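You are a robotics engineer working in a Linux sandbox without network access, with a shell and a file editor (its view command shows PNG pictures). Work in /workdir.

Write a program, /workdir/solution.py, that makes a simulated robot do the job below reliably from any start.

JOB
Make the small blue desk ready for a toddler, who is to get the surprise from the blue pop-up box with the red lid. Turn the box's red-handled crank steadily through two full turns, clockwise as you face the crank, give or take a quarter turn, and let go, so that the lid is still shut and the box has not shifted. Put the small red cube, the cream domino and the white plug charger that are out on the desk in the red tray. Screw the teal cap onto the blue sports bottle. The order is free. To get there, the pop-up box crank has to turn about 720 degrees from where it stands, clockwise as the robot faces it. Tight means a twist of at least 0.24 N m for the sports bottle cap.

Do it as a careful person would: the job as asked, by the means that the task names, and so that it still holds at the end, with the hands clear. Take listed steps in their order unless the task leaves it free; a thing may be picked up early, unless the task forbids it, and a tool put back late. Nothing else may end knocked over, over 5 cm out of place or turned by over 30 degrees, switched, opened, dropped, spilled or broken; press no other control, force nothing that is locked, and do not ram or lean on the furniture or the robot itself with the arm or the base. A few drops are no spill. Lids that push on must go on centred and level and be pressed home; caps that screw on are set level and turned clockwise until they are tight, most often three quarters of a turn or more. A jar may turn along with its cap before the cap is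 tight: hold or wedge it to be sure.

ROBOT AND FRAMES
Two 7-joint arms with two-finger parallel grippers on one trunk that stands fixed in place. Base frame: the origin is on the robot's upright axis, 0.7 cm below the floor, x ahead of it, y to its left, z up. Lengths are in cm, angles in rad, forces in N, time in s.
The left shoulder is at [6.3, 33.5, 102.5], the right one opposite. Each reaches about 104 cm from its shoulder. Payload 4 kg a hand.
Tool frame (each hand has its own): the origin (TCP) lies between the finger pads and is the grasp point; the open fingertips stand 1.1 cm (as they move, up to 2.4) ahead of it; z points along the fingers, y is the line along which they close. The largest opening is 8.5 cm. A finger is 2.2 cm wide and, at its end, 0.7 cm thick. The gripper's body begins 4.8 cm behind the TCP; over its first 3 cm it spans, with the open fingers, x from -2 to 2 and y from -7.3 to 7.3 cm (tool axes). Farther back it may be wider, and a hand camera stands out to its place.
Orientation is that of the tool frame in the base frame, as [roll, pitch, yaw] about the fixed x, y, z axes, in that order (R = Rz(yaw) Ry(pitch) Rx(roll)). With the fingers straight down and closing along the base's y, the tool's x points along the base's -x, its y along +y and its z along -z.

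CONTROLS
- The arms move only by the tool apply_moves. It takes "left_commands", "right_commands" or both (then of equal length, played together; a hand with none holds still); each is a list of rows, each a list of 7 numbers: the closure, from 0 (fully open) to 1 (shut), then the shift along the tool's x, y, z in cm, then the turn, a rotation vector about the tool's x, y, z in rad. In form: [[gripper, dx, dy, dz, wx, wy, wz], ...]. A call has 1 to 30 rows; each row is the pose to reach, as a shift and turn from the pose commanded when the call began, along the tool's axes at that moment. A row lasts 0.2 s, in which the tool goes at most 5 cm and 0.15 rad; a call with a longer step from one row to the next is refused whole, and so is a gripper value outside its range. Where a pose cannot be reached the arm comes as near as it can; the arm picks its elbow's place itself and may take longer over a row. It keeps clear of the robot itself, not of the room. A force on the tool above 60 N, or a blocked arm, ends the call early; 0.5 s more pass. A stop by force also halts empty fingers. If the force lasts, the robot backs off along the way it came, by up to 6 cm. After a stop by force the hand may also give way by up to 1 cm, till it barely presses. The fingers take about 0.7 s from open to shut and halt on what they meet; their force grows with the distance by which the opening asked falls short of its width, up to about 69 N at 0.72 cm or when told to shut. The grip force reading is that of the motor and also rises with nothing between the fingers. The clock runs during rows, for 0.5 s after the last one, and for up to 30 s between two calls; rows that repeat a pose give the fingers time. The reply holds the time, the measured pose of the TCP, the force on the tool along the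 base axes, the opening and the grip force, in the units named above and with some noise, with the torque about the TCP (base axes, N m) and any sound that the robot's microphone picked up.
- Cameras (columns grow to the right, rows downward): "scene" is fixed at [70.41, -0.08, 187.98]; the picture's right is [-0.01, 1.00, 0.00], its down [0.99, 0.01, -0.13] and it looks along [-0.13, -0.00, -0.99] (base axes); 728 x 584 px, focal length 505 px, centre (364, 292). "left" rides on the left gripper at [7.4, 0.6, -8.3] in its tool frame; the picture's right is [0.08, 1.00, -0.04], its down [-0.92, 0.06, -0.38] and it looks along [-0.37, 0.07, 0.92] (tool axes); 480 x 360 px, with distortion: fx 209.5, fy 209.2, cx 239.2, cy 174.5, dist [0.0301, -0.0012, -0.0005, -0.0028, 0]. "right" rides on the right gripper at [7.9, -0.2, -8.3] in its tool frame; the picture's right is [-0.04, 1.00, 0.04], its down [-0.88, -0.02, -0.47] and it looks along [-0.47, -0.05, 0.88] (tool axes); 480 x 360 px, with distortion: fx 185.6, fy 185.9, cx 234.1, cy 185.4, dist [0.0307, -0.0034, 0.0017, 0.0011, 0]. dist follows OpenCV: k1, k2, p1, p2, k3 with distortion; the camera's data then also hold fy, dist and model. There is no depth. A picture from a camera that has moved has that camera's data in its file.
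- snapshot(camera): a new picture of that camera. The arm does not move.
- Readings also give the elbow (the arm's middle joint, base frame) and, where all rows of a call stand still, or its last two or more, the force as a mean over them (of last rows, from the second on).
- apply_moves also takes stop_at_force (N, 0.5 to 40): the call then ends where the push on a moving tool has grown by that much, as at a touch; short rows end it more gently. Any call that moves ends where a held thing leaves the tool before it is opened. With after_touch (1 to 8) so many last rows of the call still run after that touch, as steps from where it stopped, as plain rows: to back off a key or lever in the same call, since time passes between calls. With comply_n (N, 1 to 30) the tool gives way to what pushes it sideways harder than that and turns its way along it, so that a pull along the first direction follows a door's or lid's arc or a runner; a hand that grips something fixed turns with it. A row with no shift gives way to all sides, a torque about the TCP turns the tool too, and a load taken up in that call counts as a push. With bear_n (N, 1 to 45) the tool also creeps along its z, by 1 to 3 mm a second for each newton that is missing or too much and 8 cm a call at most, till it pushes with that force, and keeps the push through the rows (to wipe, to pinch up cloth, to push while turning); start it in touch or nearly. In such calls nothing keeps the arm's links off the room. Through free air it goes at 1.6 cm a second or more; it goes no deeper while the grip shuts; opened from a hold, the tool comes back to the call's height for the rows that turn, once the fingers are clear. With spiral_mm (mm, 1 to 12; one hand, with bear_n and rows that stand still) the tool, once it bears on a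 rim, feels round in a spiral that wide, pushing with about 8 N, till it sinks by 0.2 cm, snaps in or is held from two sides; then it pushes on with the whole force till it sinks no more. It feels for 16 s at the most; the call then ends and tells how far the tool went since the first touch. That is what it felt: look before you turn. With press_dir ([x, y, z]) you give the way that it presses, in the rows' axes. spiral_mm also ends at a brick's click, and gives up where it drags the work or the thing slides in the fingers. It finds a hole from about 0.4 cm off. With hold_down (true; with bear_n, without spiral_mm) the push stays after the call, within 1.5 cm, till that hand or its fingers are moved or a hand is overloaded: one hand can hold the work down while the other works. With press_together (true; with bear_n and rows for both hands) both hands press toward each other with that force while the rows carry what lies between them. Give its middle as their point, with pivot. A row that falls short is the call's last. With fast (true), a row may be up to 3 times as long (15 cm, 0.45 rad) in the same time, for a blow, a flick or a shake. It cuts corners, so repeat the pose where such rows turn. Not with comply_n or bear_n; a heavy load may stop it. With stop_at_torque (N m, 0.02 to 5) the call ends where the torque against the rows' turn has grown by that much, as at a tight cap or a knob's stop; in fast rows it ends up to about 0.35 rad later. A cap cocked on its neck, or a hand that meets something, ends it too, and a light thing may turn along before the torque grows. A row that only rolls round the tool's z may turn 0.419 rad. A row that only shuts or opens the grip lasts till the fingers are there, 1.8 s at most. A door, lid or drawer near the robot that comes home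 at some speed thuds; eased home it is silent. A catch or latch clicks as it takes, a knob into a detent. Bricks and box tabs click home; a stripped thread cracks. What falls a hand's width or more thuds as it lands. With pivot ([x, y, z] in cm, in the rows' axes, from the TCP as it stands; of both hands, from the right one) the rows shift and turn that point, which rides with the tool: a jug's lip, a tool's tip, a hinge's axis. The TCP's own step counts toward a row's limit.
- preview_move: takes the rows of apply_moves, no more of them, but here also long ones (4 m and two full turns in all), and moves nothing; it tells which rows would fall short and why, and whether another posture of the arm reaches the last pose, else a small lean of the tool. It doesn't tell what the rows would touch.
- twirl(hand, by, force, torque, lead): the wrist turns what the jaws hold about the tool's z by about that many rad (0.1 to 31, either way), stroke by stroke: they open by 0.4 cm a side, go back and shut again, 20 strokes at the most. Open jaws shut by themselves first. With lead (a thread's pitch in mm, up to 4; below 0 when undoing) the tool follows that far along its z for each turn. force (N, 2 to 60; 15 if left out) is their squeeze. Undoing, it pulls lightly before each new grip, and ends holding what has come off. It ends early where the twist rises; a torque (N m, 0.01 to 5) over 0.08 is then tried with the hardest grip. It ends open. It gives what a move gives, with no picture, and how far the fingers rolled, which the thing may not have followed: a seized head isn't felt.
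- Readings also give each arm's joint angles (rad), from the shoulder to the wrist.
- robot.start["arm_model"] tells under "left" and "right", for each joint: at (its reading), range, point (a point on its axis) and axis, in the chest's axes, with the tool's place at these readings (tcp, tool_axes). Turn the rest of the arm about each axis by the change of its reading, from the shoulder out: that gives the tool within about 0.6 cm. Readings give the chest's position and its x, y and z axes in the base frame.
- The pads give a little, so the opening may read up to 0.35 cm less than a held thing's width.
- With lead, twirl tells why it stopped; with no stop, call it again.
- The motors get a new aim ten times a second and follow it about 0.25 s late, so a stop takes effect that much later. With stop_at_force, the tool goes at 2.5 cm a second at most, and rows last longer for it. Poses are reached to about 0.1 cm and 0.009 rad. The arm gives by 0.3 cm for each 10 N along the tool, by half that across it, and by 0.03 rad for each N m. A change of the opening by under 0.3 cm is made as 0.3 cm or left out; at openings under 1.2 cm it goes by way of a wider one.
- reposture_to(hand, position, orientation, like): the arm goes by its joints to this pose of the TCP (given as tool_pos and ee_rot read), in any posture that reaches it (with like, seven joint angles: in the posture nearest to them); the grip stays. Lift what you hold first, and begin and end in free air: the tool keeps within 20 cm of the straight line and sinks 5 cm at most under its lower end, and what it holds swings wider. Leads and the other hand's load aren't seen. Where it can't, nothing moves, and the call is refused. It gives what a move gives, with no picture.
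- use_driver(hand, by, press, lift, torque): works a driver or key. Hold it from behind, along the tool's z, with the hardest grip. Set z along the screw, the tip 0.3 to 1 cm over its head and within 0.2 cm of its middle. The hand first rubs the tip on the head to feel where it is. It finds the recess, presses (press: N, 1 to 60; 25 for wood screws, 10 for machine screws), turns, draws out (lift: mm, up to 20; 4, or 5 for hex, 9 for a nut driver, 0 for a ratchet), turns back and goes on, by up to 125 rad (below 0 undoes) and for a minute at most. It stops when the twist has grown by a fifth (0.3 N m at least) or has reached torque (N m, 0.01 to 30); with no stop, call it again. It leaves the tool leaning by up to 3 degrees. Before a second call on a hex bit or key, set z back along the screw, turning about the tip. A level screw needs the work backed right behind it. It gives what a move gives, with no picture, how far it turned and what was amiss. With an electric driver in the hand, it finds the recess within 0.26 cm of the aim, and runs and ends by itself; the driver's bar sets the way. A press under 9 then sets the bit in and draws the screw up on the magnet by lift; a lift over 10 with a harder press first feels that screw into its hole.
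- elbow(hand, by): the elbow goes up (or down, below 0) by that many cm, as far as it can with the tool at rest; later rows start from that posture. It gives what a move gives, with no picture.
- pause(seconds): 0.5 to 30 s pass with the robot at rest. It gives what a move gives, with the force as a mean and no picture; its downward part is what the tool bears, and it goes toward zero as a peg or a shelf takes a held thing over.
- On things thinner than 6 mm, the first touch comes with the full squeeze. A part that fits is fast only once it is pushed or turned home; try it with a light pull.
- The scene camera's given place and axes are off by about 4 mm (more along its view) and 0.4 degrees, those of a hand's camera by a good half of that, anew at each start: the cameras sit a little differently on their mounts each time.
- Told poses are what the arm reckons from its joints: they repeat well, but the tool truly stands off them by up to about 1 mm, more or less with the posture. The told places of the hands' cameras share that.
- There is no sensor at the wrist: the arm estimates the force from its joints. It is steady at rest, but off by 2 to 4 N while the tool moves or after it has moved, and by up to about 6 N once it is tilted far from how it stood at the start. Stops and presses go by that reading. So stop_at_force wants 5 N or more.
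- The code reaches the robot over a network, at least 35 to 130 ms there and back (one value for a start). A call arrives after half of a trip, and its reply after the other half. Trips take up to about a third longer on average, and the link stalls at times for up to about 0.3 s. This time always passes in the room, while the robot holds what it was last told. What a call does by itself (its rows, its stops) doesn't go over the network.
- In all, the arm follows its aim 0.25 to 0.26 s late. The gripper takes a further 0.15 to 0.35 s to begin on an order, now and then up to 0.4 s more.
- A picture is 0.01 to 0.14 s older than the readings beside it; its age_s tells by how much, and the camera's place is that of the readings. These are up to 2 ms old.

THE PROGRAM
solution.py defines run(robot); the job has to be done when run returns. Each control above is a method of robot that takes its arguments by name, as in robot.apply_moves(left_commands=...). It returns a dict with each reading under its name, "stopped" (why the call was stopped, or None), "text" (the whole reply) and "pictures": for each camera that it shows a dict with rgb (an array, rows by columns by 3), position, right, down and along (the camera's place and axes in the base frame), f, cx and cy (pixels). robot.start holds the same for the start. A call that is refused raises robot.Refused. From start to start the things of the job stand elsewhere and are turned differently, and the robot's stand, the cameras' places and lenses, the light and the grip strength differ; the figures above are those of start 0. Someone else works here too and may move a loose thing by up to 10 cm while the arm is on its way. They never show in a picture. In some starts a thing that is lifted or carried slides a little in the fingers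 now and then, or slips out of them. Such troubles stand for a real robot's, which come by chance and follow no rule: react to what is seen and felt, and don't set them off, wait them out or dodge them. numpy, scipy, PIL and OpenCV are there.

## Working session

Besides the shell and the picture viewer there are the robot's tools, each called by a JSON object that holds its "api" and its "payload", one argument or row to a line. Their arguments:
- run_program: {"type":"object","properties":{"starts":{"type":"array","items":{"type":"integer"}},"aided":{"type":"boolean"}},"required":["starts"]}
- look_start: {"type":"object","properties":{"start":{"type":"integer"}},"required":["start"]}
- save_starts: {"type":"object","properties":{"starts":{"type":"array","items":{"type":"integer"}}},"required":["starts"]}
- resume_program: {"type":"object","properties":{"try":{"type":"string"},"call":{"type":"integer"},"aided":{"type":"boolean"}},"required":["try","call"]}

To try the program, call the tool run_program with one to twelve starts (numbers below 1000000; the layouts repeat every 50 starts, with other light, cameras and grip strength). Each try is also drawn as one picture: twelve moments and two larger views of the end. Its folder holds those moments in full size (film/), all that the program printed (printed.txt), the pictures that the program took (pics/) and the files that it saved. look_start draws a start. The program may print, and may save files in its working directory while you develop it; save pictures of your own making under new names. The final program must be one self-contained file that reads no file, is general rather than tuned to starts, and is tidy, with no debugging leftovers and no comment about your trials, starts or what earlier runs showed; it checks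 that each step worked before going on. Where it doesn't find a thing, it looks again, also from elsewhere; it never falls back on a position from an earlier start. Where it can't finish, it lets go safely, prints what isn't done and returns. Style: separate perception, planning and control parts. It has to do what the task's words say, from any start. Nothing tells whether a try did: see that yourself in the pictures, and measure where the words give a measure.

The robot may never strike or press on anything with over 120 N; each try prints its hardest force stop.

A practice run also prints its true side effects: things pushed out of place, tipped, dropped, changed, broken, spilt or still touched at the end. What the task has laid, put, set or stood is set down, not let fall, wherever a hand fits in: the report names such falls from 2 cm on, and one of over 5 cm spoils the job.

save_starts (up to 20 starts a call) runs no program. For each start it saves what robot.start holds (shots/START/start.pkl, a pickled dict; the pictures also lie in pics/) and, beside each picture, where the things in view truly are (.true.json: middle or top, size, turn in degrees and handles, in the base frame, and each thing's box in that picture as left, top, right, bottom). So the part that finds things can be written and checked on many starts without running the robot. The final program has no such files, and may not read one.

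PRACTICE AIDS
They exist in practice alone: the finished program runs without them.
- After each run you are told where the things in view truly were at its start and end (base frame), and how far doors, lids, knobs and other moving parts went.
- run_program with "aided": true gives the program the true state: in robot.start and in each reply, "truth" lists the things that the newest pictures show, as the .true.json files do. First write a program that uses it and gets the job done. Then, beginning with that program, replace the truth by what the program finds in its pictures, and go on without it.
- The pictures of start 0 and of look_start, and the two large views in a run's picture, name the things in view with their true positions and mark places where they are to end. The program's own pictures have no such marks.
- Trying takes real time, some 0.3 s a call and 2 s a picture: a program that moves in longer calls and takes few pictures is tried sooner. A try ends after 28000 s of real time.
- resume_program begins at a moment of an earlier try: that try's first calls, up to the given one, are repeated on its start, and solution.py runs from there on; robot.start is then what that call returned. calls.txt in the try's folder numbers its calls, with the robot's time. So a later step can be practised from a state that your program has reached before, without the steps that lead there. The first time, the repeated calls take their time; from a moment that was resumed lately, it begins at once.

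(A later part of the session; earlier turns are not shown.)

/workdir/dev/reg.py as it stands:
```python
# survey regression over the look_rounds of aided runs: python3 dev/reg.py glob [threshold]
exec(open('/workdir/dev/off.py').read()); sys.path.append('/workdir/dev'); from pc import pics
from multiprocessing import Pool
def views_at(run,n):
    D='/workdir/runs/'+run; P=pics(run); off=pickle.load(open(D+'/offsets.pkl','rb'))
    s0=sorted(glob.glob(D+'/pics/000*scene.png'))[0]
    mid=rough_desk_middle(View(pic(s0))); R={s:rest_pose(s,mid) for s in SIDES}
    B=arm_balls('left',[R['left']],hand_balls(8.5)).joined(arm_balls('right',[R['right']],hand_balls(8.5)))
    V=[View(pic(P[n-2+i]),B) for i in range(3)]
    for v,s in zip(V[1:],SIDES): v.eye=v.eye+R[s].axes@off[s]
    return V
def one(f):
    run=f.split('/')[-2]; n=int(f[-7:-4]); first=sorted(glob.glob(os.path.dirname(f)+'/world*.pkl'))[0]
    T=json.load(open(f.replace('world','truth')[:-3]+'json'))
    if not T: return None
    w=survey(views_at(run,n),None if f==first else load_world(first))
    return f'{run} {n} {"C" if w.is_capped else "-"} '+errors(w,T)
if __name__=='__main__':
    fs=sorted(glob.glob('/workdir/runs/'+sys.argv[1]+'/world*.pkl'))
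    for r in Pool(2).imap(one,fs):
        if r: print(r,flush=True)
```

```bash
cd /workdir && ls && ls dev src && wc -l src/* && cat src/b_perception.py | sed -n 1,420p
```

```text
dev
pics
runs
shots
solution.py
src
start0
tab.py
v
worlds
dev:
build.py
collect.py
e1.py
e2.py
e3.py
e4.py
e5.py
e6.py
e7.py
ed.py
ev.sh
lg.sh
lib0.py
mc.py
mc2.py
mkw.py
mont.py
off.py
ov.py
pc.py
reg.py
stress.py
sum.sh
syn.py
t1.py
t2.py
t3.py
t4.py
t5.py
t6.py
t7.py
t8.py
t9.py
vw.py
wrap.py

src:
a_geometry.py
b_perception.py
c_planning.py
d_control.py
e_job.py
   447 src/a_geometry.py
   684 src/b_perception.py
   747 src/c_planning.py
   183 src/d_control.py
   693 src/e_job.py
  2754 total
# =============================================================================
# Perception: finding the things in the pictures
# =============================================================================

CELL = 0.25
# Sizes of the small things as shares of the pop-up box's edge: first guesses for the fits.
ITEM_SHAPES = {"charger": (0.33, 0.27, 0.18), "domino": (0.36, 0.18, 0.06), "cube": (0.227, 0.227, 0.227)}
ITEM_COLOURS = {"charger": "white", "domino": "white", "cube": "red"}
PIN_LENGTH = 0.14
DESK_SHAPE = (0.665, 1.053, 1.0)


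class View:
    """A picture with its camera; robot_parts are the Balls that may block its sight."""

    def __init__(self, picture, robot_parts=None):
        self.eye = np.asarray(picture["position"], float)
        self.axes = np.array([picture["right"], picture["down"], picture["along"]], float)
        self.focal = np.array([picture["f"], picture.get("fy", picture["f"])])
        self.centre = np.array([picture["cx"], picture["cy"]]) - 0.5
        self.lens = np.asarray(picture.get("dist", np.zeros(5)), float)
        self.on_hand = "dist" in picture
        self.rgb = cv2.GaussianBlur(np.asarray(picture["rgb"], np.float32), (0, 0), 0.7)
        self.desk_outline = None
        self.clear = np.ones(self.rgb.shape[:2], np.uint8)
        self._masks, self._shades = {}, {}
        if robot_parts is not None:
            self._blank_out(robot_parts)

    def _blank_out(self, balls):
        for centre, radius in zip(*balls):
            ray = centre - self.eye
            if ray @ self.axes[2] > radius + 1:
                first = np.cross(ray, self.axes[0])
                second = np.cross(ray, first)
                rim = circle(centre, radius + 0.15, first / np.linalg.norm(first),
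                             second / np.linalg.norm(second), 10)
                self.paint(self.clear, rim, 0)

    def project(self, points):
        local = (points - self.eye) @ self.axes.T
        depth = np.maximum(local[..., 2], 0.5)
        x, y = local[..., 0] / depth, local[..., 1] / depth
        k1, k2, p1, p2, k3 = self.lens
        r2 = np.minimum(x * x + y * y, 3.0)
        radial = 1 + r2 * (k1 + r2 * (k2 + r2 * k3))
        u, v = np.clip(x, -2, 2), np.clip(y, -2, 2)
        bent = np.stack([x * radial + 2 * p1 * u * v + p2 * (r2 + 2 * u * u),
                         y * radial + 2 * p2 * u * v + p1 * (r2 + 2 * v * v)], axis=-1)
        return bent * self.focal + self.centre

    def on_level(self, pixel, z):
        """The point at height z that a pixel near the picture's middle shows."""
        ray = np.append((pixel - self.centre) / self.focal, 1) @ self.axes
        return self.eye + ray * (z - self.eye[2]) / ray[2]

    def paint(self, image, points, value=1):
        """Fill the outline of a convex body."""
        hull = cv2.convexHull(np.round(self.project(points) * 8).astype(np.int32))
        return cv2.fillConvexPoly(image, hull, value, shift=3)

    def silhouette(self, points):
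        return self.paint(np.zeros_like(self.clear), points).astype(bool)

    @staticmethod
    def sample(image, pixels):
        """Values between pixels; zero outside the picture."""
        return ndimage.map_coordinates(image, [pixels[..., 1], pixels[..., 0]], np.float32, order=1)

    def sees(self, points, hiders=()):
        seen = self.sample(self.clear, self.project(points)) > 0.99
        for solid in hiders:
            seen &= ~solid.hides(points, self.eye)
        return seen

    def doubt(self, point):
        """By how many pixels the camera's mounting may shift the picture of a point."""
        place, angle = (0.04, 0.2 * DEG) if self.on_hand else (0.35, 0.35 * DEG)
        return self.focal[0] * np.hypot(place / np.linalg.norm(point - self.eye), angle)

    @cached_property
    def _desk_pixels(self):
        region = self.silhouette(self.desk_outline) & (self.clear > 0)
        return self.rgb[region] if region.sum() > 200 else self.rgb.reshape(-1, 3)

    @cached_property
    def _desk_colour(self):
        pixels = self._desk_pixels
        blueness = pixels[:, 2] - 1.2 * pixels[:, 0]
        return np.median(pixels[blueness >= min(5, blueness.max())], axis=0)

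    def shade(self, colour):
        """A picture that is high on things of that colour and drops at their outline."""
        if colour not in self._shades:
            r, g, b = cv2.split(self.rgb)
            if colour == "red":
                shade = (r - g) / (r + g + b + 15)
            elif colour == "white":
                shade = np.sqrt(np.minimum(r, g) / 160)
            elif colour == "cyan":
                shade = (np.minimum(g, b + 15) - r) / 90
            else:
                desk = self._desk_colour
                hue = (desk[1] - desk[0]) / max(desk[2] - desk[0], 1)
                shade = 4 * (np.minimum(g, b + 10) - r - hue * np.abs(b - r)) / (b + 15)
                shade = cv2.GaussianBlur(shade, (0, 0), 0.8)
            self._shades[colour] = shade
        return self._shades[colour]

    def mask(self, colour):
        """Where the picture has that colour, from 0 to 1."""
        if colour not in self._masks:
            r, g, b = cv2.split(self.rgb)
            if colour == "red":
                mask = r > 1.7 * np.maximum(g, b) + 10
            elif colour == "reddish":
                mask = r > 1.15 * np.maximum(g, b) + 5
            elif colour == "blue":
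                mask = (b > 1.25 * r + 8) & (b > g) & (g > r + 3) & (g > 0.3 * b)
            elif colour == "cyan":
                mask = (np.minimum(g, b) > 1.25 * r + 25) & (g > 0.66 * b) & (g > 70)
            elif colour == "white":
                dark, bright = self._desk_colour.min(), np.percentile(self._desk_pixels.min(axis=1), 99.8)
                least = self.rgb.min(axis=2)
                mask = (least > dark + max(0.45 * (bright - dark), 40)) & (least > 0.55 * self.rgb.max(axis=2))
            else:
                mask = np.clip(self.shade("teal"), 0, 1) * (b > 1.25 * r)
            self._masks[colour] = mask.astype(np.float32)
        return self._masks[colour]


def camera_offset(view, pose):
    """How far a hand's camera sits from its told place, in tool axes.

    It is read off the light sides of the two finger pads while the hand is wide open.
    """
    (inner, outer), root = (4.31, 4.85), -2.66
    edges = []
    for side in (-1, 1):
        edges += [(side * inner, z, side, 0) for z in np.linspace(root + 0.3, 0.5, 10)]
        edges += [(side * outer, z, -side, 0) for z in np.linspace(root + 0.3, -0.8, 10)]
        edges += [(side * y, root, 0, 1) for y in np.linspace(inner + 0.1, outer - 0.1, 10)]
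    points = np.array([(1.1, y, z) for y, z, _, _ in edges])
    inward = 0.08 * np.array([(0, y, z) for _, _, y, z in edges])
    best = np.zeros(3)
    for step, count in ((0.1, 8), (0.02, 5)):
        offsets = best + step * np.array(list(product(range(-count, count + 1), repeat=3)))
        light, dark = (view.sample(view.shade("white"), view.project(pose.to_base(each - offsets[:, None])))
                       for each in (points + inward, points - inward))
        best = offsets[(light - dark).sum(axis=1).argmax()]
    return best


# --- Tools: patches of colour on a level, and outline fitting -----------------

def level_grid(area, z, cell=CELL):
    """Points at height z that cover a solid's outline."""
    u, v = (np.arange(-side / 2, side / 2, cell) for side in area.size[:2])
    own = np.stack(np.meshgrid(u, v, [z - area.foot[2]], indexing="ij"), axis=-1)[:, :, 0]
    return area.to_base(own)


def coloured(views, colour, points, hiders=()):
    """Which points have that colour in every view that sees them, and how many views do."""
    agreed, count = np.ones(points.shape[:-1], bool), np.zeros(points.shape[:-1], int)
    for view in views:
        seen = view.sees(points, hiders)
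        agreed &= ~seen | (view.sample(view.mask(colour), view.project(points)) > 0.3)
        count += seen
    return agreed & (count > 0), count


def patches(mask, grid, least_area):
    """Connected patches of a mask over a level grid as (area, flat Solid), largest first."""
    cell = np.linalg.norm(grid[0, 1] - grid[0, 0])
    mask = ndimage.binary_fill_holes(ndimage.binary_closing(mask, iterations=2))
    labels, count = ndimage.label(ndimage.binary_opening(mask))
    found = []
    for label in range(1, count + 1):
        points = grid[labels == label]
        if len(points) * cell ** 2 >= least_area:
            centre, sides, angle = cv2.minAreaRect(points[:, :2].astype(np.float32))
            yaw = angle * DEG + (np.pi / 2 if sides[0] < sides[1] else 0)
            found.append((len(points) * cell ** 2,
                          Solid(at_height(centre, points[0, 2]), (max(sides), min(sides), 0), yaw)))
    return sorted(found, key=lambda each: -each[0])


class Edges(NamedTuple):
    """Places on a model's outline, each between two of its points, and the edge found there."""
    first: np.ndarray
    second: np.ndarray
    share: np.ndarray
    normal: np.ndarray
    found: np.ndarray
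    strength: np.ndarray

    def misfit(self, pixels):
        at = pixels[self.first] + self.share * (pixels[self.second] - pixels[self.first])
        return ((at - self.found) * self.normal).sum(axis=1)


def find_edges(view, shade, points, pixels, reach, hiders, others):
    """Search across the outline of a convex body for where the shade drops."""
    hull = cv2.convexHull(pixels.astype(np.float32), returnPoints=False).ravel()
    sides = pixels[np.roll(hull, -1)] - pixels[hull]
    lengths = np.linalg.norm(sides, axis=1) + 1e-9
    ends = np.cumsum(lengths)
    along = np.arange(0.5, ends[-1], max(1.5, ends[-1] / 240))
    side = np.searchsorted(ends, along)
    first, second = hull[side], np.roll(hull, -1)[side]
    share = (1 - (ends[side] - along) / lengths[side])[:, None]
    normal = sides[side][:, ::-1] * (1, -1) / lengths[side][:, None]
    at = pixels[first] + share * sides[side]
    usable = view.sees(points[first] + share * (points[second] - points[first]), hiders)
    for other in others:
        usable &= np.array([cv2.pointPolygonTest(other, tuple(p), True) < -1.5 for p in at.tolist()], bool)
    steps = np.arange(-reach - 2.5, reach + 2.6, 0.25)
    lines = at[:, None] + steps[:, None] * normal[:, None]
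    drop = -ndimage.gaussian_filter1d(view.sample(shade, lines), 2.5, axis=1, order=1, mode="nearest") * 4
    drop *= ndimage.minimum_filter1d(view.sample(view.clear, lines), 17, axis=1) > 0.99
    peaks = (drop == ndimage.maximum_filter1d(drop, 5, axis=1)) & (np.abs(steps) <= reach)
    best = np.argmax(drop * peaks * (1 - 0.5 * (steps / reach) ** 2), axis=1)
    rows = np.arange(len(best))
    edges = Edges(first, second, share, normal, lines[rows, best], (drop * peaks)[rows, best])
    return Edges(*(each[usable] for each in edges))


def fit_outline(views, colour, model, guess, spread, reach, hiders=()):
    """Fit a model of convex parts to the outlines that the views show.

    model maps the parameters to one array of points for each part; spread tells
    how far each may lie from its guess; reach is the first search width in cm.
    Each view may shift as far as its mounting is in doubt. Returns the
    parameters, the share of the visible outline that lies on an edge, and the shifts.
    """
    guess, count = np.asarray(guess, float), len(guess)
    middle = model(guess)[0].mean(axis=0)
    scale = np.r_[spread, np.repeat([view.doubt(middle) for view in views], 2)]
    unknown, support = np.zeros(len(scale)), 0.0

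    def outlines(values):
        parts = model(guess + (values * scale)[:count])
        shifts = (values * scale)[count:].reshape(-1, 2)
        return [(view, points, view.project(points) + shift)
                for view, shift in zip(views, shifts) for points in parts]

    for shrink in (1, 1, 0.5, 0.25, 0, 0):
        shown, edges, slack = outlines(unknown), [], []
        for view, points, pixels in shown:
            width = max(2.5, shrink * reach * view.focal[0] / np.linalg.norm(middle - view.eye))
            others = [cv2.convexHull(each.astype(np.float32)) for owner, _, each in shown
                      if owner is view and each is not pixels]
            edges.append(find_edges(view, view.shade(colour), points, pixels, width, hiders, others))
            slack.append(np.full(len(edges[-1].first), 0.3 * width))
        strength, slack = np.concatenate([each.strength for each in edges]), np.concatenate(slack)
        if (strength > 0.03).sum() < 8:
            return guess, 0.0, np.zeros((len(views), 2))

        def misfit(values):
            return np.concatenate([each.misfit(pixels) for each, (_, _, pixels) in zip(edges, outlines(values))])

        error = misfit(unknown)
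        slope = np.stack([(misfit(unknown + 0.01 * unit) - error) / 0.01 for unit in np.eye(len(scale))], axis=1)
        step = np.zeros(len(scale))
        for _ in range(5):
            weight = 0.5 * np.clip(strength / 0.1 - 0.2, 0, 1) / (1 + ((error + slope @ step) / slack) ** 2)
            step = -np.linalg.solve(slope.T * weight @ slope + np.eye(len(scale)), slope.T * weight @ error + unknown)
        unknown = unknown + step
        support = np.mean((np.abs(error + slope @ step) < 1.5) & (strength > 0.04))
    return guess + (unknown * scale)[:count], float(support), (unknown * scale)[count:].reshape(-1, 2)


# --- The pop-up box and the desk ---------------------------------------------

def rough_desk_middle(scene):
    """About where the desk stands, from the blue in the scene picture."""
    blue = ndimage.binary_opening(scene.mask("blue") > 0, iterations=3)
    if not blue.any():
        return scene.on_level(scene.centre, 72.0)
    return scene.on_level(np.argwhere(blue).mean(axis=0)[::-1], 72.0)


def fit_box(views, box, spread, reach):
    """The box with its lid and handle fitted to the views, the fit's support and the views' shifts."""
    def make(v):
        return PopUpBox(v[:3], *v[3:])

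    values, support, shifts = fit_outline(
        views, "red", lambda v: [make(v).lid.corners(), make(v).handle_corners()],
        [*box.lid_top, box.edge, box.yaw, box.crank], spread, reach)
    return make(values), support, shifts


def find_crank(views, box):
    """The crank's angle, or None if its handle isn't to be seen."""
    angles, scores = np.arange(-180, 180, 4) * DEG, []
    for angle in angles:
        turned = replace(box, crank=angle)
        points = np.vstack([turned.handle + (turned.handle_corners() - turned.handle) * k for k in (0.4, 0.9)])
        scores.append(np.mean([view.sees(points, [box.body.grown(0.3)])
                               * (view.sample(view.mask("red"), view.project(points)) - 0.4)
                               * np.clip(view.sample(view.shade("red"), view.project(points)), 0.25, 0.5)
                               for view in views]))
    return angles[np.argmax(scores)] if max(scores) > 0.03 else None


def is_lid_red(views, points):
    """Which points are red in two views and at least reddish in the third, where a sheen may pale them."""
    votes = np.sum([coloured([view], "red", points)[0] for view in views], axis=0)
    return (votes > 1) & coloured(views, "reddish", points)[0]


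def wide_red_patches(views):
    """The widest red patches on which the views agree, each at the height where it is widest."""
    area = Solid(np.array([65.0, rough_desk_middle(views[0])[1], 0.0]), (70, 100, 0))
    grid = np.array([level_grid(area, z, 0.6) for z in np.arange(68.0, 104.0, 0.75)])
    room = np.array([ndimage.distance_transform_edt(ndimage.binary_fill_holes(level), 0.6)
                     for level in is_lid_red(views, grid)])
    room = ndimage.uniform_filter(room, 3)
    while room.max() > 2:
        middle = grid[np.unravel_index(room.argmax(), room.shape)]
        near = level_grid(Solid(middle, (22, 22, 0)), middle[2])
        yield from (patch for _, patch in patches(is_lid_red(views, near), near, 1)[:1])
        room[np.linalg.norm((grid - middle)[..., :2], axis=-1) < 10] = 0


def lid_shift(view, box, reach=28):
    """By about how many pixels the red lid in a view lies off the box's."""
    lid = view.silhouette(box.lid.corners()).astype(np.float32)
    red = cv2.GaussianBlur((view.mask("red") - 0.5) * view.clear, (0, 0), 2)
    return np.subtract(cv2.minMaxLoc(cv2.matchTemplate(np.pad(red, reach), lid, cv2.TM_CCORR))[3], reach)


def find_box(views):
    """The box, known by its square red lid and its handle; it also brings the views into line."""
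    fits, scene, told = [], views[0], [view.centre for view in views]
    for lid in list(islice(wide_red_patches(views), 3)):
        box = PopUpBox(lid.foot, max(lid.size[1] / PopUpBox.LID_WIDTH, 11.5), wrap(4 * lid.yaw) / 4)
        scene.centre = told[0]
        for _ in range(2):
            box = fit_box(views, box, (1, 1, 1.5, 0.7, 0.1, 0.01), 1.5)[0]
            scene.centre = scene.centre + lid_shift(scene, box)
        box.crank = find_crank(views, box)
        if box.crank is not None:
            box, support, shifts = fit_box(views, box, (1, 1, 1.5, 0.7, 0.1, 0.2), 0.6)
            if support > 0.55:
                fits.append((support, box, [view.centre for view in views] + shifts))
    _, box, centres = max(fits, key=lambda each: each[0], default=(0, None, told))
    for view, centre in zip(views, centres):
        view.centre = centre
    return box


def find_desk(views, box):
    """The blue top on which the box stands: where a top of the desk's proportions covers most blue."""
    level, cell = box.body.foot[2], 0.5
    size = np.multiply(DESK_SHAPE, level)
    best = (-1.0,)
    for yaw in box.yaw + np.arange(-12, 13, 2) * DEG:
        grid = level_grid(Solid(box.body.foot, (*2 * size[:2], 0), yaw), level, cell)
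        votes = [view.sample(view.mask("blue"), view.project(grid)) for view in views]
        blue = (np.sum(votes, axis=0) / np.maximum(np.sum([view.sees(grid) for view in views], axis=0), 2)) ** 2
        cover = ndimage.uniform_filter(blue, (size[:2] / cell).astype(int), mode="constant")
        if cover.max() > best[0]:
            best = (cover.max(), grid[cover > 0.995 * cover.max()].mean(axis=0), yaw)
    return Solid(at_height(best[1], 0), tuple(size), best[2])


# --- The bottle and its cap --------------------------------------------------

def fit_bottle(views, bottle, spread, reach, hiders=()):
    """The bottle fitted to the views, or None; spread is for its foot and its height."""
    def make(v):
        return Bottle(v[:3] + UP * v[3], v[3])

    def model(v):
        neck, body = make(v).neck, make(v).body
        return [neck.corners(), np.vstack([body.corners(), circle(neck.foot, 0.53 * neck.size[0])])]

    values, support, _ = fit_outline(views, "cyan", model, [*bottle.foot, bottle.height], spread, reach, hiders)
    return make(values) if support > 0.45 else None


def find_bottle(views, world):
    """The bottle where it stands on the desk, or None; a height that is known already is kept.

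    From above its cap may hide it, so the views from the hands are also asked alone.
    """
    edge, hiders = world.box.edge, [world.box.body.grown(0.5)]
    grid = level_grid(world.desk, world.level, 0.5)
    height, doubt = (1.9 * edge, 1.5) if world.bottle is None else (world.bottle.height, 0.001)
    for asked in (views, [view for view in views if view.on_hand]):
        cyan = np.ones(grid.shape[:2], bool)
        for share in (0.85, 1.1, 1.35):
            agreed, count = coloured(asked, "cyan", grid + UP * share * edge, hiders)
            cyan &= agreed & (count > 1)
        for _, patch in patches(cyan, grid, 5)[:2]:
            guess = Bottle(patch.foot + UP * height, height)
            bottle = fit_bottle(asked, guess, (2, 2, 0.001, doubt), 1.8, hiders)
            if bottle is not None:
                return bottle
    return None


def fit_neck(views, bottle, hiders):
    """The bottle with its mouth measured in close views, or None."""
    def neck(v):
        return Bottle(v[:3], v[3]).neck

    def model(v):
        shoulder_ring = circle(neck(v).foot, 0.54 * neck(v).size[0])
        return [neck(v).corners(), np.vstack([Bottle(v[:3], v[3]).body.corners(), shoulder_ring])]

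    values, support, _ = fit_outline(views, "cyan", model, [*bottle.mouth, bottle.height],
                                     (0.6, 0.6, 0.6, 0.3), 1.0, hiders)
    return Bottle(values[:3], values[2] - bottle.foot[2]) if support > 0.45 else None


def is_mouth_bare(views, bottle):
```

```bash
cd /workdir && sed -n 420,684p src/b_perception.py; cat dev/stress.py; cat /tmp/a7.py
```

```text
def is_mouth_bare(views, bottle):
    """Whether the top of the neck is about as light as the bottle's body; the cap is much darker."""
    rings = [circle(middle, 0.3 * bottle.neck.size[0]) for middle in (bottle.mouth - UP * 0.8, bottle.body.middle)]
    shares = []
    for view in views:
        if view.on_hand and view.sees(np.vstack(rings)).mean() > 0.9:
            top, body = (view.sample(view.rgb[..., 1], view.project(ring)) for ring in rings)
            shares.append(np.median(top) / (np.percentile(body, 75) + 1))
    if not shares:
        return np.median(views[0].sample(views[0].rgb[..., 1], views[0].project(rings[0]))) > 100
    return np.mean(shares) > 0.62


def fit_cap(views, cap, spread, reach, hiders=()):
    """The cap fitted to the views, or None; spread is for its foot, width and yaw."""
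    def make(v):
        return Cap(v[:3], *v[3:])

    values, support, _ = fit_outline(views, "teal", lambda v: [make(v).wall.corners(), make(v).spout_corners()],
                                     [*cap.foot, cap.width, cap.yaw], spread, reach, hiders)
    return make(values) if support > 0.4 else None


def spout_direction(views, cap):
    """The yaw at which the spout's outline lies best on edges in the pictures."""
    yaws = np.arange(0, 360, 5) * DEG
    scores = np.zeros(len(yaws))
    for view in views:
        green = np.log(view.rgb[..., 1] + 10)
        slopes = [ndimage.gaussian_filter(green, 0.8, order=order) for order in ((0, 1), (1, 0))]
        for index, yaw in enumerate(yaws):
            hull = cv2.convexHull(view.project(replace(cap, yaw=yaw).spout_corners()).astype(np.float32))[:, 0]
            for a, b in zip(hull, np.roll(hull, -1, axis=0)):
                normal = (b - a)[::-1] * (1, -1)
                lines = (np.linspace(a, b, 12)
                         + np.arange(-1.5, 1.6, 0.75)[:, None, None] * normal / (np.linalg.norm(normal) + 1e-6))
                across = sum(view.sample(slope, lines) * part for slope, part in zip(slopes, normal))
                scores[index] += np.abs((across * view.sample(view.clear, lines)).mean(axis=1)).max()
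    return yaws[scores.argmax()]


def tall_things(world):
    things = [world.box, world.bottle, world.cap if world.is_capped else None]
    return [solid.grown(0.4) for thing in things if thing is not None for solid in thing.solids()]


def find_cap(views, world):
    """The cap where it stands on the desk, or None; it is the greenest wide patch."""
    width = Cap.WIDTH_PER_BOTTLE * world.bottle.height if world.bottle else 0.5 * world.box.edge
    grid, hiders = level_grid(world.desk.grown(1), world.level + 0.3 * width), tall_things(world)
    teal = np.min([np.where(view.sees(grid, hiders), view.sample(view.mask("teal"), view.project(grid)), np.inf)
                   for view in views], axis=0)
    teal[np.isinf(teal) | (world.desk.flat_distance(grid) > 2)] = 0
    teal = ndimage.grey_opening(ndimage.grey_closing(teal, 5), int(0.4 * width / CELL))
    for size, patch in patches(teal > max(0.55 * teal.max(), 0.08), grid, 0.25 * width ** 2):
        if size < 2 * width ** 2:
            cap = Cap(at_height(patch.foot, world.level), width, 0.0)
            for reach in (1.0, 0.4):
                cap = cap and fit_cap(views, replace(cap, yaw=spout_direction(views, cap)),
                                      (1, 1, 0.1, 0.1, 0.05), reach, hiders)
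            if cap is not None:
                return cap
    return None


# --- The tray and the small things -------------------------------------------

def fit_tray(views, world, outer, reach, size_spread):
    def make(v):
        return Solid(at_height(v, world.level), tuple(v[3:]), v[2])

    def model(v):
        rim = make(v)
        rounded = [circle((u * (v[3] / 2 - 1.2), w * (v[4] / 2 - 1.2), z), radius, count=12)
                   for u, w in product((-1, 1), (-1, 1))
                   for z, radius in ((0.3, 0.8), (v[5] - 0.2, 1.2))]
        return [rim.to_base(np.vstack(rounded))]

    values, support, _ = fit_outline(views, "red", model, [*outer.foot[:2], outer.yaw, *outer.size],
                                     (1.5, 1.5, 0.15, 2 * size_spread, size_spread, 0.1), reach, tall_things(world))
    return Tray(make(values)) if support > 0.55 else None


def find_tray(views, world):
    grid = level_grid(world.desk.grown(7), world.level + 1.5)
    red = coloured(views, "red", grid, tall_things(world))[0]
    for _, patch in patches(red, grid, 50)[:1]:
        length = 1.35 * world.box.edge
        return fit_tray(views, world, replace(patch, size=(length, 0.555 * length, 0.14 * length)), 1.5, 0.5)
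    return None


def overlap(views, colour, body, hiders):
    """How well the picture of a block covers just the pixels of that colour around it."""
    both = either = 0
    for view in views:
        if view.sees(body.skin(), hiders).mean() > 0.6:
            mask = view.mask(colour) > 0
            inside, near = (view.silhouette(each.corners()) & (view.clear > 0) for each in (body, body.grown(0.8)))
            both += (mask & inside).sum()
            either += ((mask & near) | inside).sum()
    return both / max(either, 1)


def fit_block(views, colour, body, hiders, size_spread):
    """The block fitted to the views and how good the fit is, from 0 to 1."""
    def make(v):
        return Solid(at_height(v, body.foot[2]), tuple(np.multiply(body.size, v[3])), v[2])

    values, support, _ = fit_outline(views, colour, lambda v: [make(v).rounded_corners(0.15 * min(body.size))],
                                     [*body.foot[:2], body.yaw, 1.0], (1, 1, 0.4, size_spread), 0.7, hiders)
    return make(values), support * overlap(views, colour, make(values), hiders)


def pin_evidence(views, body, pins):
    """How much brighter the desk is where a plug's two pins would be than between and beside them."""
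    length, width, height = body.size
    evidence = []
    for view in views:
        own = [[(length / 2 + out * pins, across * width, height / 2) for out in (0.5, 0.65, 0.8)]
               for across in np.linspace(-0.6, 0.6, 25)]
        line = view.sample(view.shade("white"), view.project(body.to_base(own))).mean(axis=1)
        evidence.append(min(line[3:12].max(), line[13:22].max()) - max(line[9:16].min(), min(line[0], line[-1])))
    return max(evidence)


def fit_item(views, world, name, patch):
    """A small thing of that name fitted to a patch, on whichever face it lies, with a score."""
    length, width, height = np.multiply(ITEM_SHAPES[name], world.box.edge)
    faces = [((length, width, height), 1.0)]
    if name != "cube":
        faces += [((length, height, width), 0.9), ((width, height, length), 0.85)]
    colour, hiders, fits = ITEM_COLOURS[name], tall_things(world), []
    for size, likelihood in faces:
        for turn in np.arange(0, 90 if name == "cube" else 180, 30) * DEG:
            body, score = fit_block(views, colour, Solid(patch.foot, size, patch.yaw + turn), hiders, 0.03)
            if name == "charger" and size[0] == length:
                pins = PIN_LENGTH * world.box.edge
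                for each in (body, replace(body, yaw=body.yaw + np.pi)):
                    bonus = np.clip(pin_evidence(views, each, pins), 0, 0.3)
                    fits.append((likelihood * score * (1 + bonus), Item(name, each, pins)))
            else:
                fits.append((likelihood * score, Item(name, body)))
        if max(score for score, _ in fits) > 0.75:
            break
    return max(fits, key=lambda each: each[0])


def find_items(views, world, area):
    """The small things within an area of the desk, by their colours."""
    fits = []
    for colour in ("white", "red"):
        grid = level_grid(area, world.level + (1.4 if colour == "red" else 0.7))
        mask = coloured(views, colour, grid, tall_things(world) + [each.grown(0.3) for each in world.clutter[:1]])[0]
        if colour == "red" and world.tray is not None:
            mask &= coloured(views, colour, grid, tall_things(world) + [world.tray.outer.grown(0.35)])[0]
        # At the desk's edge a thing may run into a floor of its own colour.
        found, inner = (patches(mask & (world.desk.flat_distance(grid) < out), grid, 2.0)[:8] for out in (1.5, -1.5))
        found += [each for each in inner if all(apart(each[1].foot, other.foot) > 0.5 for _, other in found)]
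        for size, patch in found:
            if size > 60 or world.desk.flat_distance(patch.foot) > 0:
                continue
            in_tray = world.tray is not None and world.tray.inner.flat_distance(patch.foot) < 0
            patch.foot[2] = world.level + Tray.FLOOR * in_tray
            fits += [fit_item(views, world, name, patch) for name in ITEM_NAMES if ITEM_COLOURS[name] == colour]
    items = {}
    for score, item in sorted(fits, key=lambda each: -each[0]):
        if score > 0.3 and item.name not in items and not any(map(item.shares_place_with, items.values())):
            items[item.name] = item
    return items


def red_lightness(view, tray):
    """How light the red in a view is; all other colours count as the tray's floor."""
    lightness, is_red = np.log(view.rgb[..., 0] + 10), view.mask("red") > 0
    floor = lightness[is_red & view.silhouette(tray.inner.corners())]
    return np.where(is_red, lightness, np.median(floor) if floor.size else 0)


def find_cube_in_tray(views, world):
    """Red on red, the cube shows as a light square with shade all round it."""
    edge, inner = ITEM_SHAPES["cube"][0] * world.box.edge, world.tray.inner
    tops = level_grid(inner.grown(-0.45 * edge), inner.foot[2] + edge).reshape(-1, 1, 1, 3)
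    reds = [red_lightness(view, world.tray) for view in views]
    best = (0.1, None)
    for yaw in np.arange(0, 90, 10) * DEG:
        outwards = np.array([heading(yaw + quarter * np.pi / 2) for quarter in range(4)])[:, None]
        rims = tops + edge * (outwards / 2 + np.linspace(-0.35, 0.35, 5)[:, None] * np.roll(outwards, 1, axis=0))
        contrast = weight = 0.0
        for view, red in zip(views, reds):
            inside, outside = (view.sample(red, view.project(rims + by * outwards)) for by in (-0.35, 0.35))
            seen = view.sees(rims, tall_things(world)) * view.focal[0] / np.linalg.norm(view.eye - inner.foot)
            contrast = contrast + (seen * np.clip(inside - outside, -0.3, 0.3)).sum(axis=2)
            weight = weight + seen.sum(axis=2)
        scores = (contrast / (weight + 1)).min(axis=1)
        if scores.max() > best[0]:
            best = (scores.max(), Item("cube", Solid(tops[scores.argmax(), 0, 0] - UP * edge, (edge,) * 3, yaw)))
    return best[1]


def follow_item(views, world, item):
    """The item measured anew where it is expected, or None if it isn't there."""
    body, score = fit_block(views, ITEM_COLOURS[item.name], item.body, tall_things(world), 0.03)
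    return replace(item, body=body) if score > 0.3 else None


def find_router(views, world):
    """The large white thing on the desk and the room that its aerials take at its back."""
    grid = level_grid(world.desk, world.level + 2.5, 0.5)
    for _, patch in patches(coloured(views, "white", grid, tall_things(world))[0], grid, 70)[:1]:
        body = Solid(at_height(patch.foot, world.level), (*patch.size[:2], 0.33 * world.box.edge), patch.yaw)
        own = world.desk.to_own(body.corners())
        back = world.desk.to_base((own[:, 0].max() + 1, own[:, 1].mean(), world.level))
        return [body, Solid(back, (4, np.ptp(own[:, 1]), 1.45 * world.box.edge), world.desk.yaw)]
    return []


def enter_items(views, world, names):
    """Enter the named small things; the cube is looked for in the tray only if it may have got there."""
    items, cube = find_items(views, world, world.desk.grown(2)), world.items.get("cube")
    if "cube" not in items and cube and world.tray and ("cube" in world.missing or world.tray.holds(cube)):
        items["cube"] = find_cube_in_tray(views, world)
    others = [item for name, item in world.items.items() if name not in names]
    for name, item in items.items():
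        if name in names and item and not any(map(item.shares_place_with, others)):
            world.enter(name, item)


def find_things(views, world, names):
    """Enter the named things where the views show them; one that they don't show keeps its place."""
    for view in views:
        view.desk_outline = world.outline()
    bottle = find_bottle(views, world) if "bottle" in names else None
    if bottle is not None:
        world.enter("bottle", bottle)
        if not is_mouth_bare(views, bottle):
            cap = Cap.fitting(bottle)
            world.enter("cap", replace(cap, yaw=spout_direction(views, cap)))
        elif world.is_capped:
            world.cap, world.missing = None, world.missing | {"cap"}
    if "cap" in names and not world.is_capped:
        world.enter("cap", find_cap(views, world))
    if not world.clutter:
        world.clutter = find_router(views, world)
    if "tray" in names:
        world.enter("tray", find_tray(views, world))
    if names.intersection(ITEM_NAMES):
        enter_items(views, world, names)


def survey(views, known):
    """What is known, brought up to date by views from all round, the scene's first; None until the box is found."""
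    box = find_box(views)
    if known is None and box is None:
        return None
    world = replace(known, box=box or known.box, clutter=[]) if known else World(find_desk(views, box), box)
    find_things(views, world, LOOSE_THINGS)
    return world


def has_slid(before, after, solid):
    """Whether a thing that was gripped as solid has moved in the fingers between two views of that hand."""
    inside = before.silhouette(solid.grown(-0.25).corners()) & (before.clear > 0)
    details = [ndimage.gaussian_laplace(np.log(view.rgb[..., 1] + 10), 2.5)[inside] for view in (before, after)]
    return np.corrcoef(*details)[0, 1] < 0.25
# survey under perturbed cameras and light: python3 dev/stress.py seed0 count strength [first|last]
exec(open('/workdir/dev/reg.py').read().split("def one")[0])
RUNS={r.split('start')[1]:r for r in sorted(os.listdir('runs')) if r[:3]>='023' and r[:3] not in('024','026') and os.path.exists(f'runs/{r}/offsets.pkl')}
RUNS=sorted(RUNS.values()); S=float(sys.argv[3]); LAST=len(sys.argv)>4 and sys.argv[4]=='last'
_pic=pic
def views(run,n,rng,S):
    global pic
    def pic(f):
        c=_pic(f); k=S*(.3 if 'dist' in c else 1)
        R=Rotation.from_rotvec(rng.normal(0,.35*DEG*k,3)).as_matrix()
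        for a in ('right','down','along'): c[a]=R@c[a]
        if 'dist' not in c: c['position']=c['position']+rng.normal(0,.35*k,3)+c['along']*rng.normal(0,.5*k)
        im=c['rgb']/255.; im=(im**np.exp(rng.normal(0,.06*S)))*np.exp(rng.normal(0,.1*S)+rng.normal(0,.03*S,3))
        im=cv2.GaussianBlur(im,(0,0),.01+abs(rng.normal(0,.5*S)))+rng.normal(0,abs(rng.normal(0,.01*S)),im.shape)
        c['rgb']=np.clip(im*255,0,255).astype(np.uint8); return c
    return views_at(run,n)
def diff(w,r):
    if w is None: return ['NO BOX']
    o=['MISSING '+m for m in w.missing]
    def chk(n,d,t):
        if np.abs(d).max()>t: o.append(n+' '+f1(d))
    chk('box',w.box.lid_top-r.box.lid_top,.8); chk('edge',w.box.edge-r.box.edge,.35); chk('yaw',(w.box.yaw-r.box.yaw)/DEG,2); chk('crank',wrap(w.box.crank-r.box.crank)/DEG,10)
    if w.tray: chk('tray',np.r_[(w.tray.outer.foot-r.tray.outer.foot)[:2],np.subtract(w.tray.outer.size,r.tray.outer.size)],1.1)
    if w.bottle: chk('bottle',w.bottle.mouth-r.bottle.mouth,1.3)
    if w.cap and r.cap:
        chk('cap',w.cap.foot-r.cap.foot,1.3)
        if not r.is_capped: chk('capyaw',wrap(w.cap.yaw-r.cap.yaw)/DEG,25)
    for n,k in (('cube',4),('domino',2),('charger',1)):
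        if n in w.items and n in r.items:
            a,b=w.items[n].body,r.items[n].body; chk(n,np.r_[(a.foot-b.foot)[:2],a.size[2]-b.size[2]],1.1)
            if not LAST: chk(n+'yaw',wrap(k*(a.yaw-b.yaw))/k/DEG,12)
    if len(w.clutter)!=2: o.append('NO ROUTER')
    return o
def setup(k):
    run=RUNS[k%len(RUNS)]; F=sorted(glob.glob(f'runs/{run}/world*.pkl')); f=F[-1 if LAST else 0]; r=load_world(f)
    known=replace(load_world(f),missing=LOOSE_THINGS) if LAST else None
    return run,r,known,views(run,int(f[-7:-4]),np.random.default_rng(k),S)
def one(k):
    run,r,known,V=setup(k); return k,run,diff(survey(V,known),r)
if __name__=='__main__':
    bad=0
    for k,run,d in Pool(2).imap(one,range(int(sys.argv[1]),int(sys.argv[1])+int(sys.argv[2]))):
        if d: bad+=1; print(k,run,' | '.join(d),flush=True)
    print('bad',bad,'runs',len(RUNS))
import sys; sys.argv=['',0,0,'2']
exec(open('/workdir/dev/stress.py').read().split("if __name__")[0])
_fb=fit_box
def fit_box(V,b,s,r):
    o=_fb(V,b,s,r); print('     fit',f1(b.lid_top,b.edge,b.yaw/DEG),'->',f1(o[0].lid_top,o[0].edge,o[0].yaw/DEG),'sup %.2f'%o[1],f1(o[2].ravel()),'centre',f1(V[0].centre-(363.5,291.5))); return o
for k in (123,146,149,164,177,191):
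    run,r,known,V=setup(k); print(k,run,f1(r.box.lid_top,r.box.edge,r.box.yaw/DEG),'shifts',[lid_shift(v,r.box,60) for v in V]); find_box(V)
```

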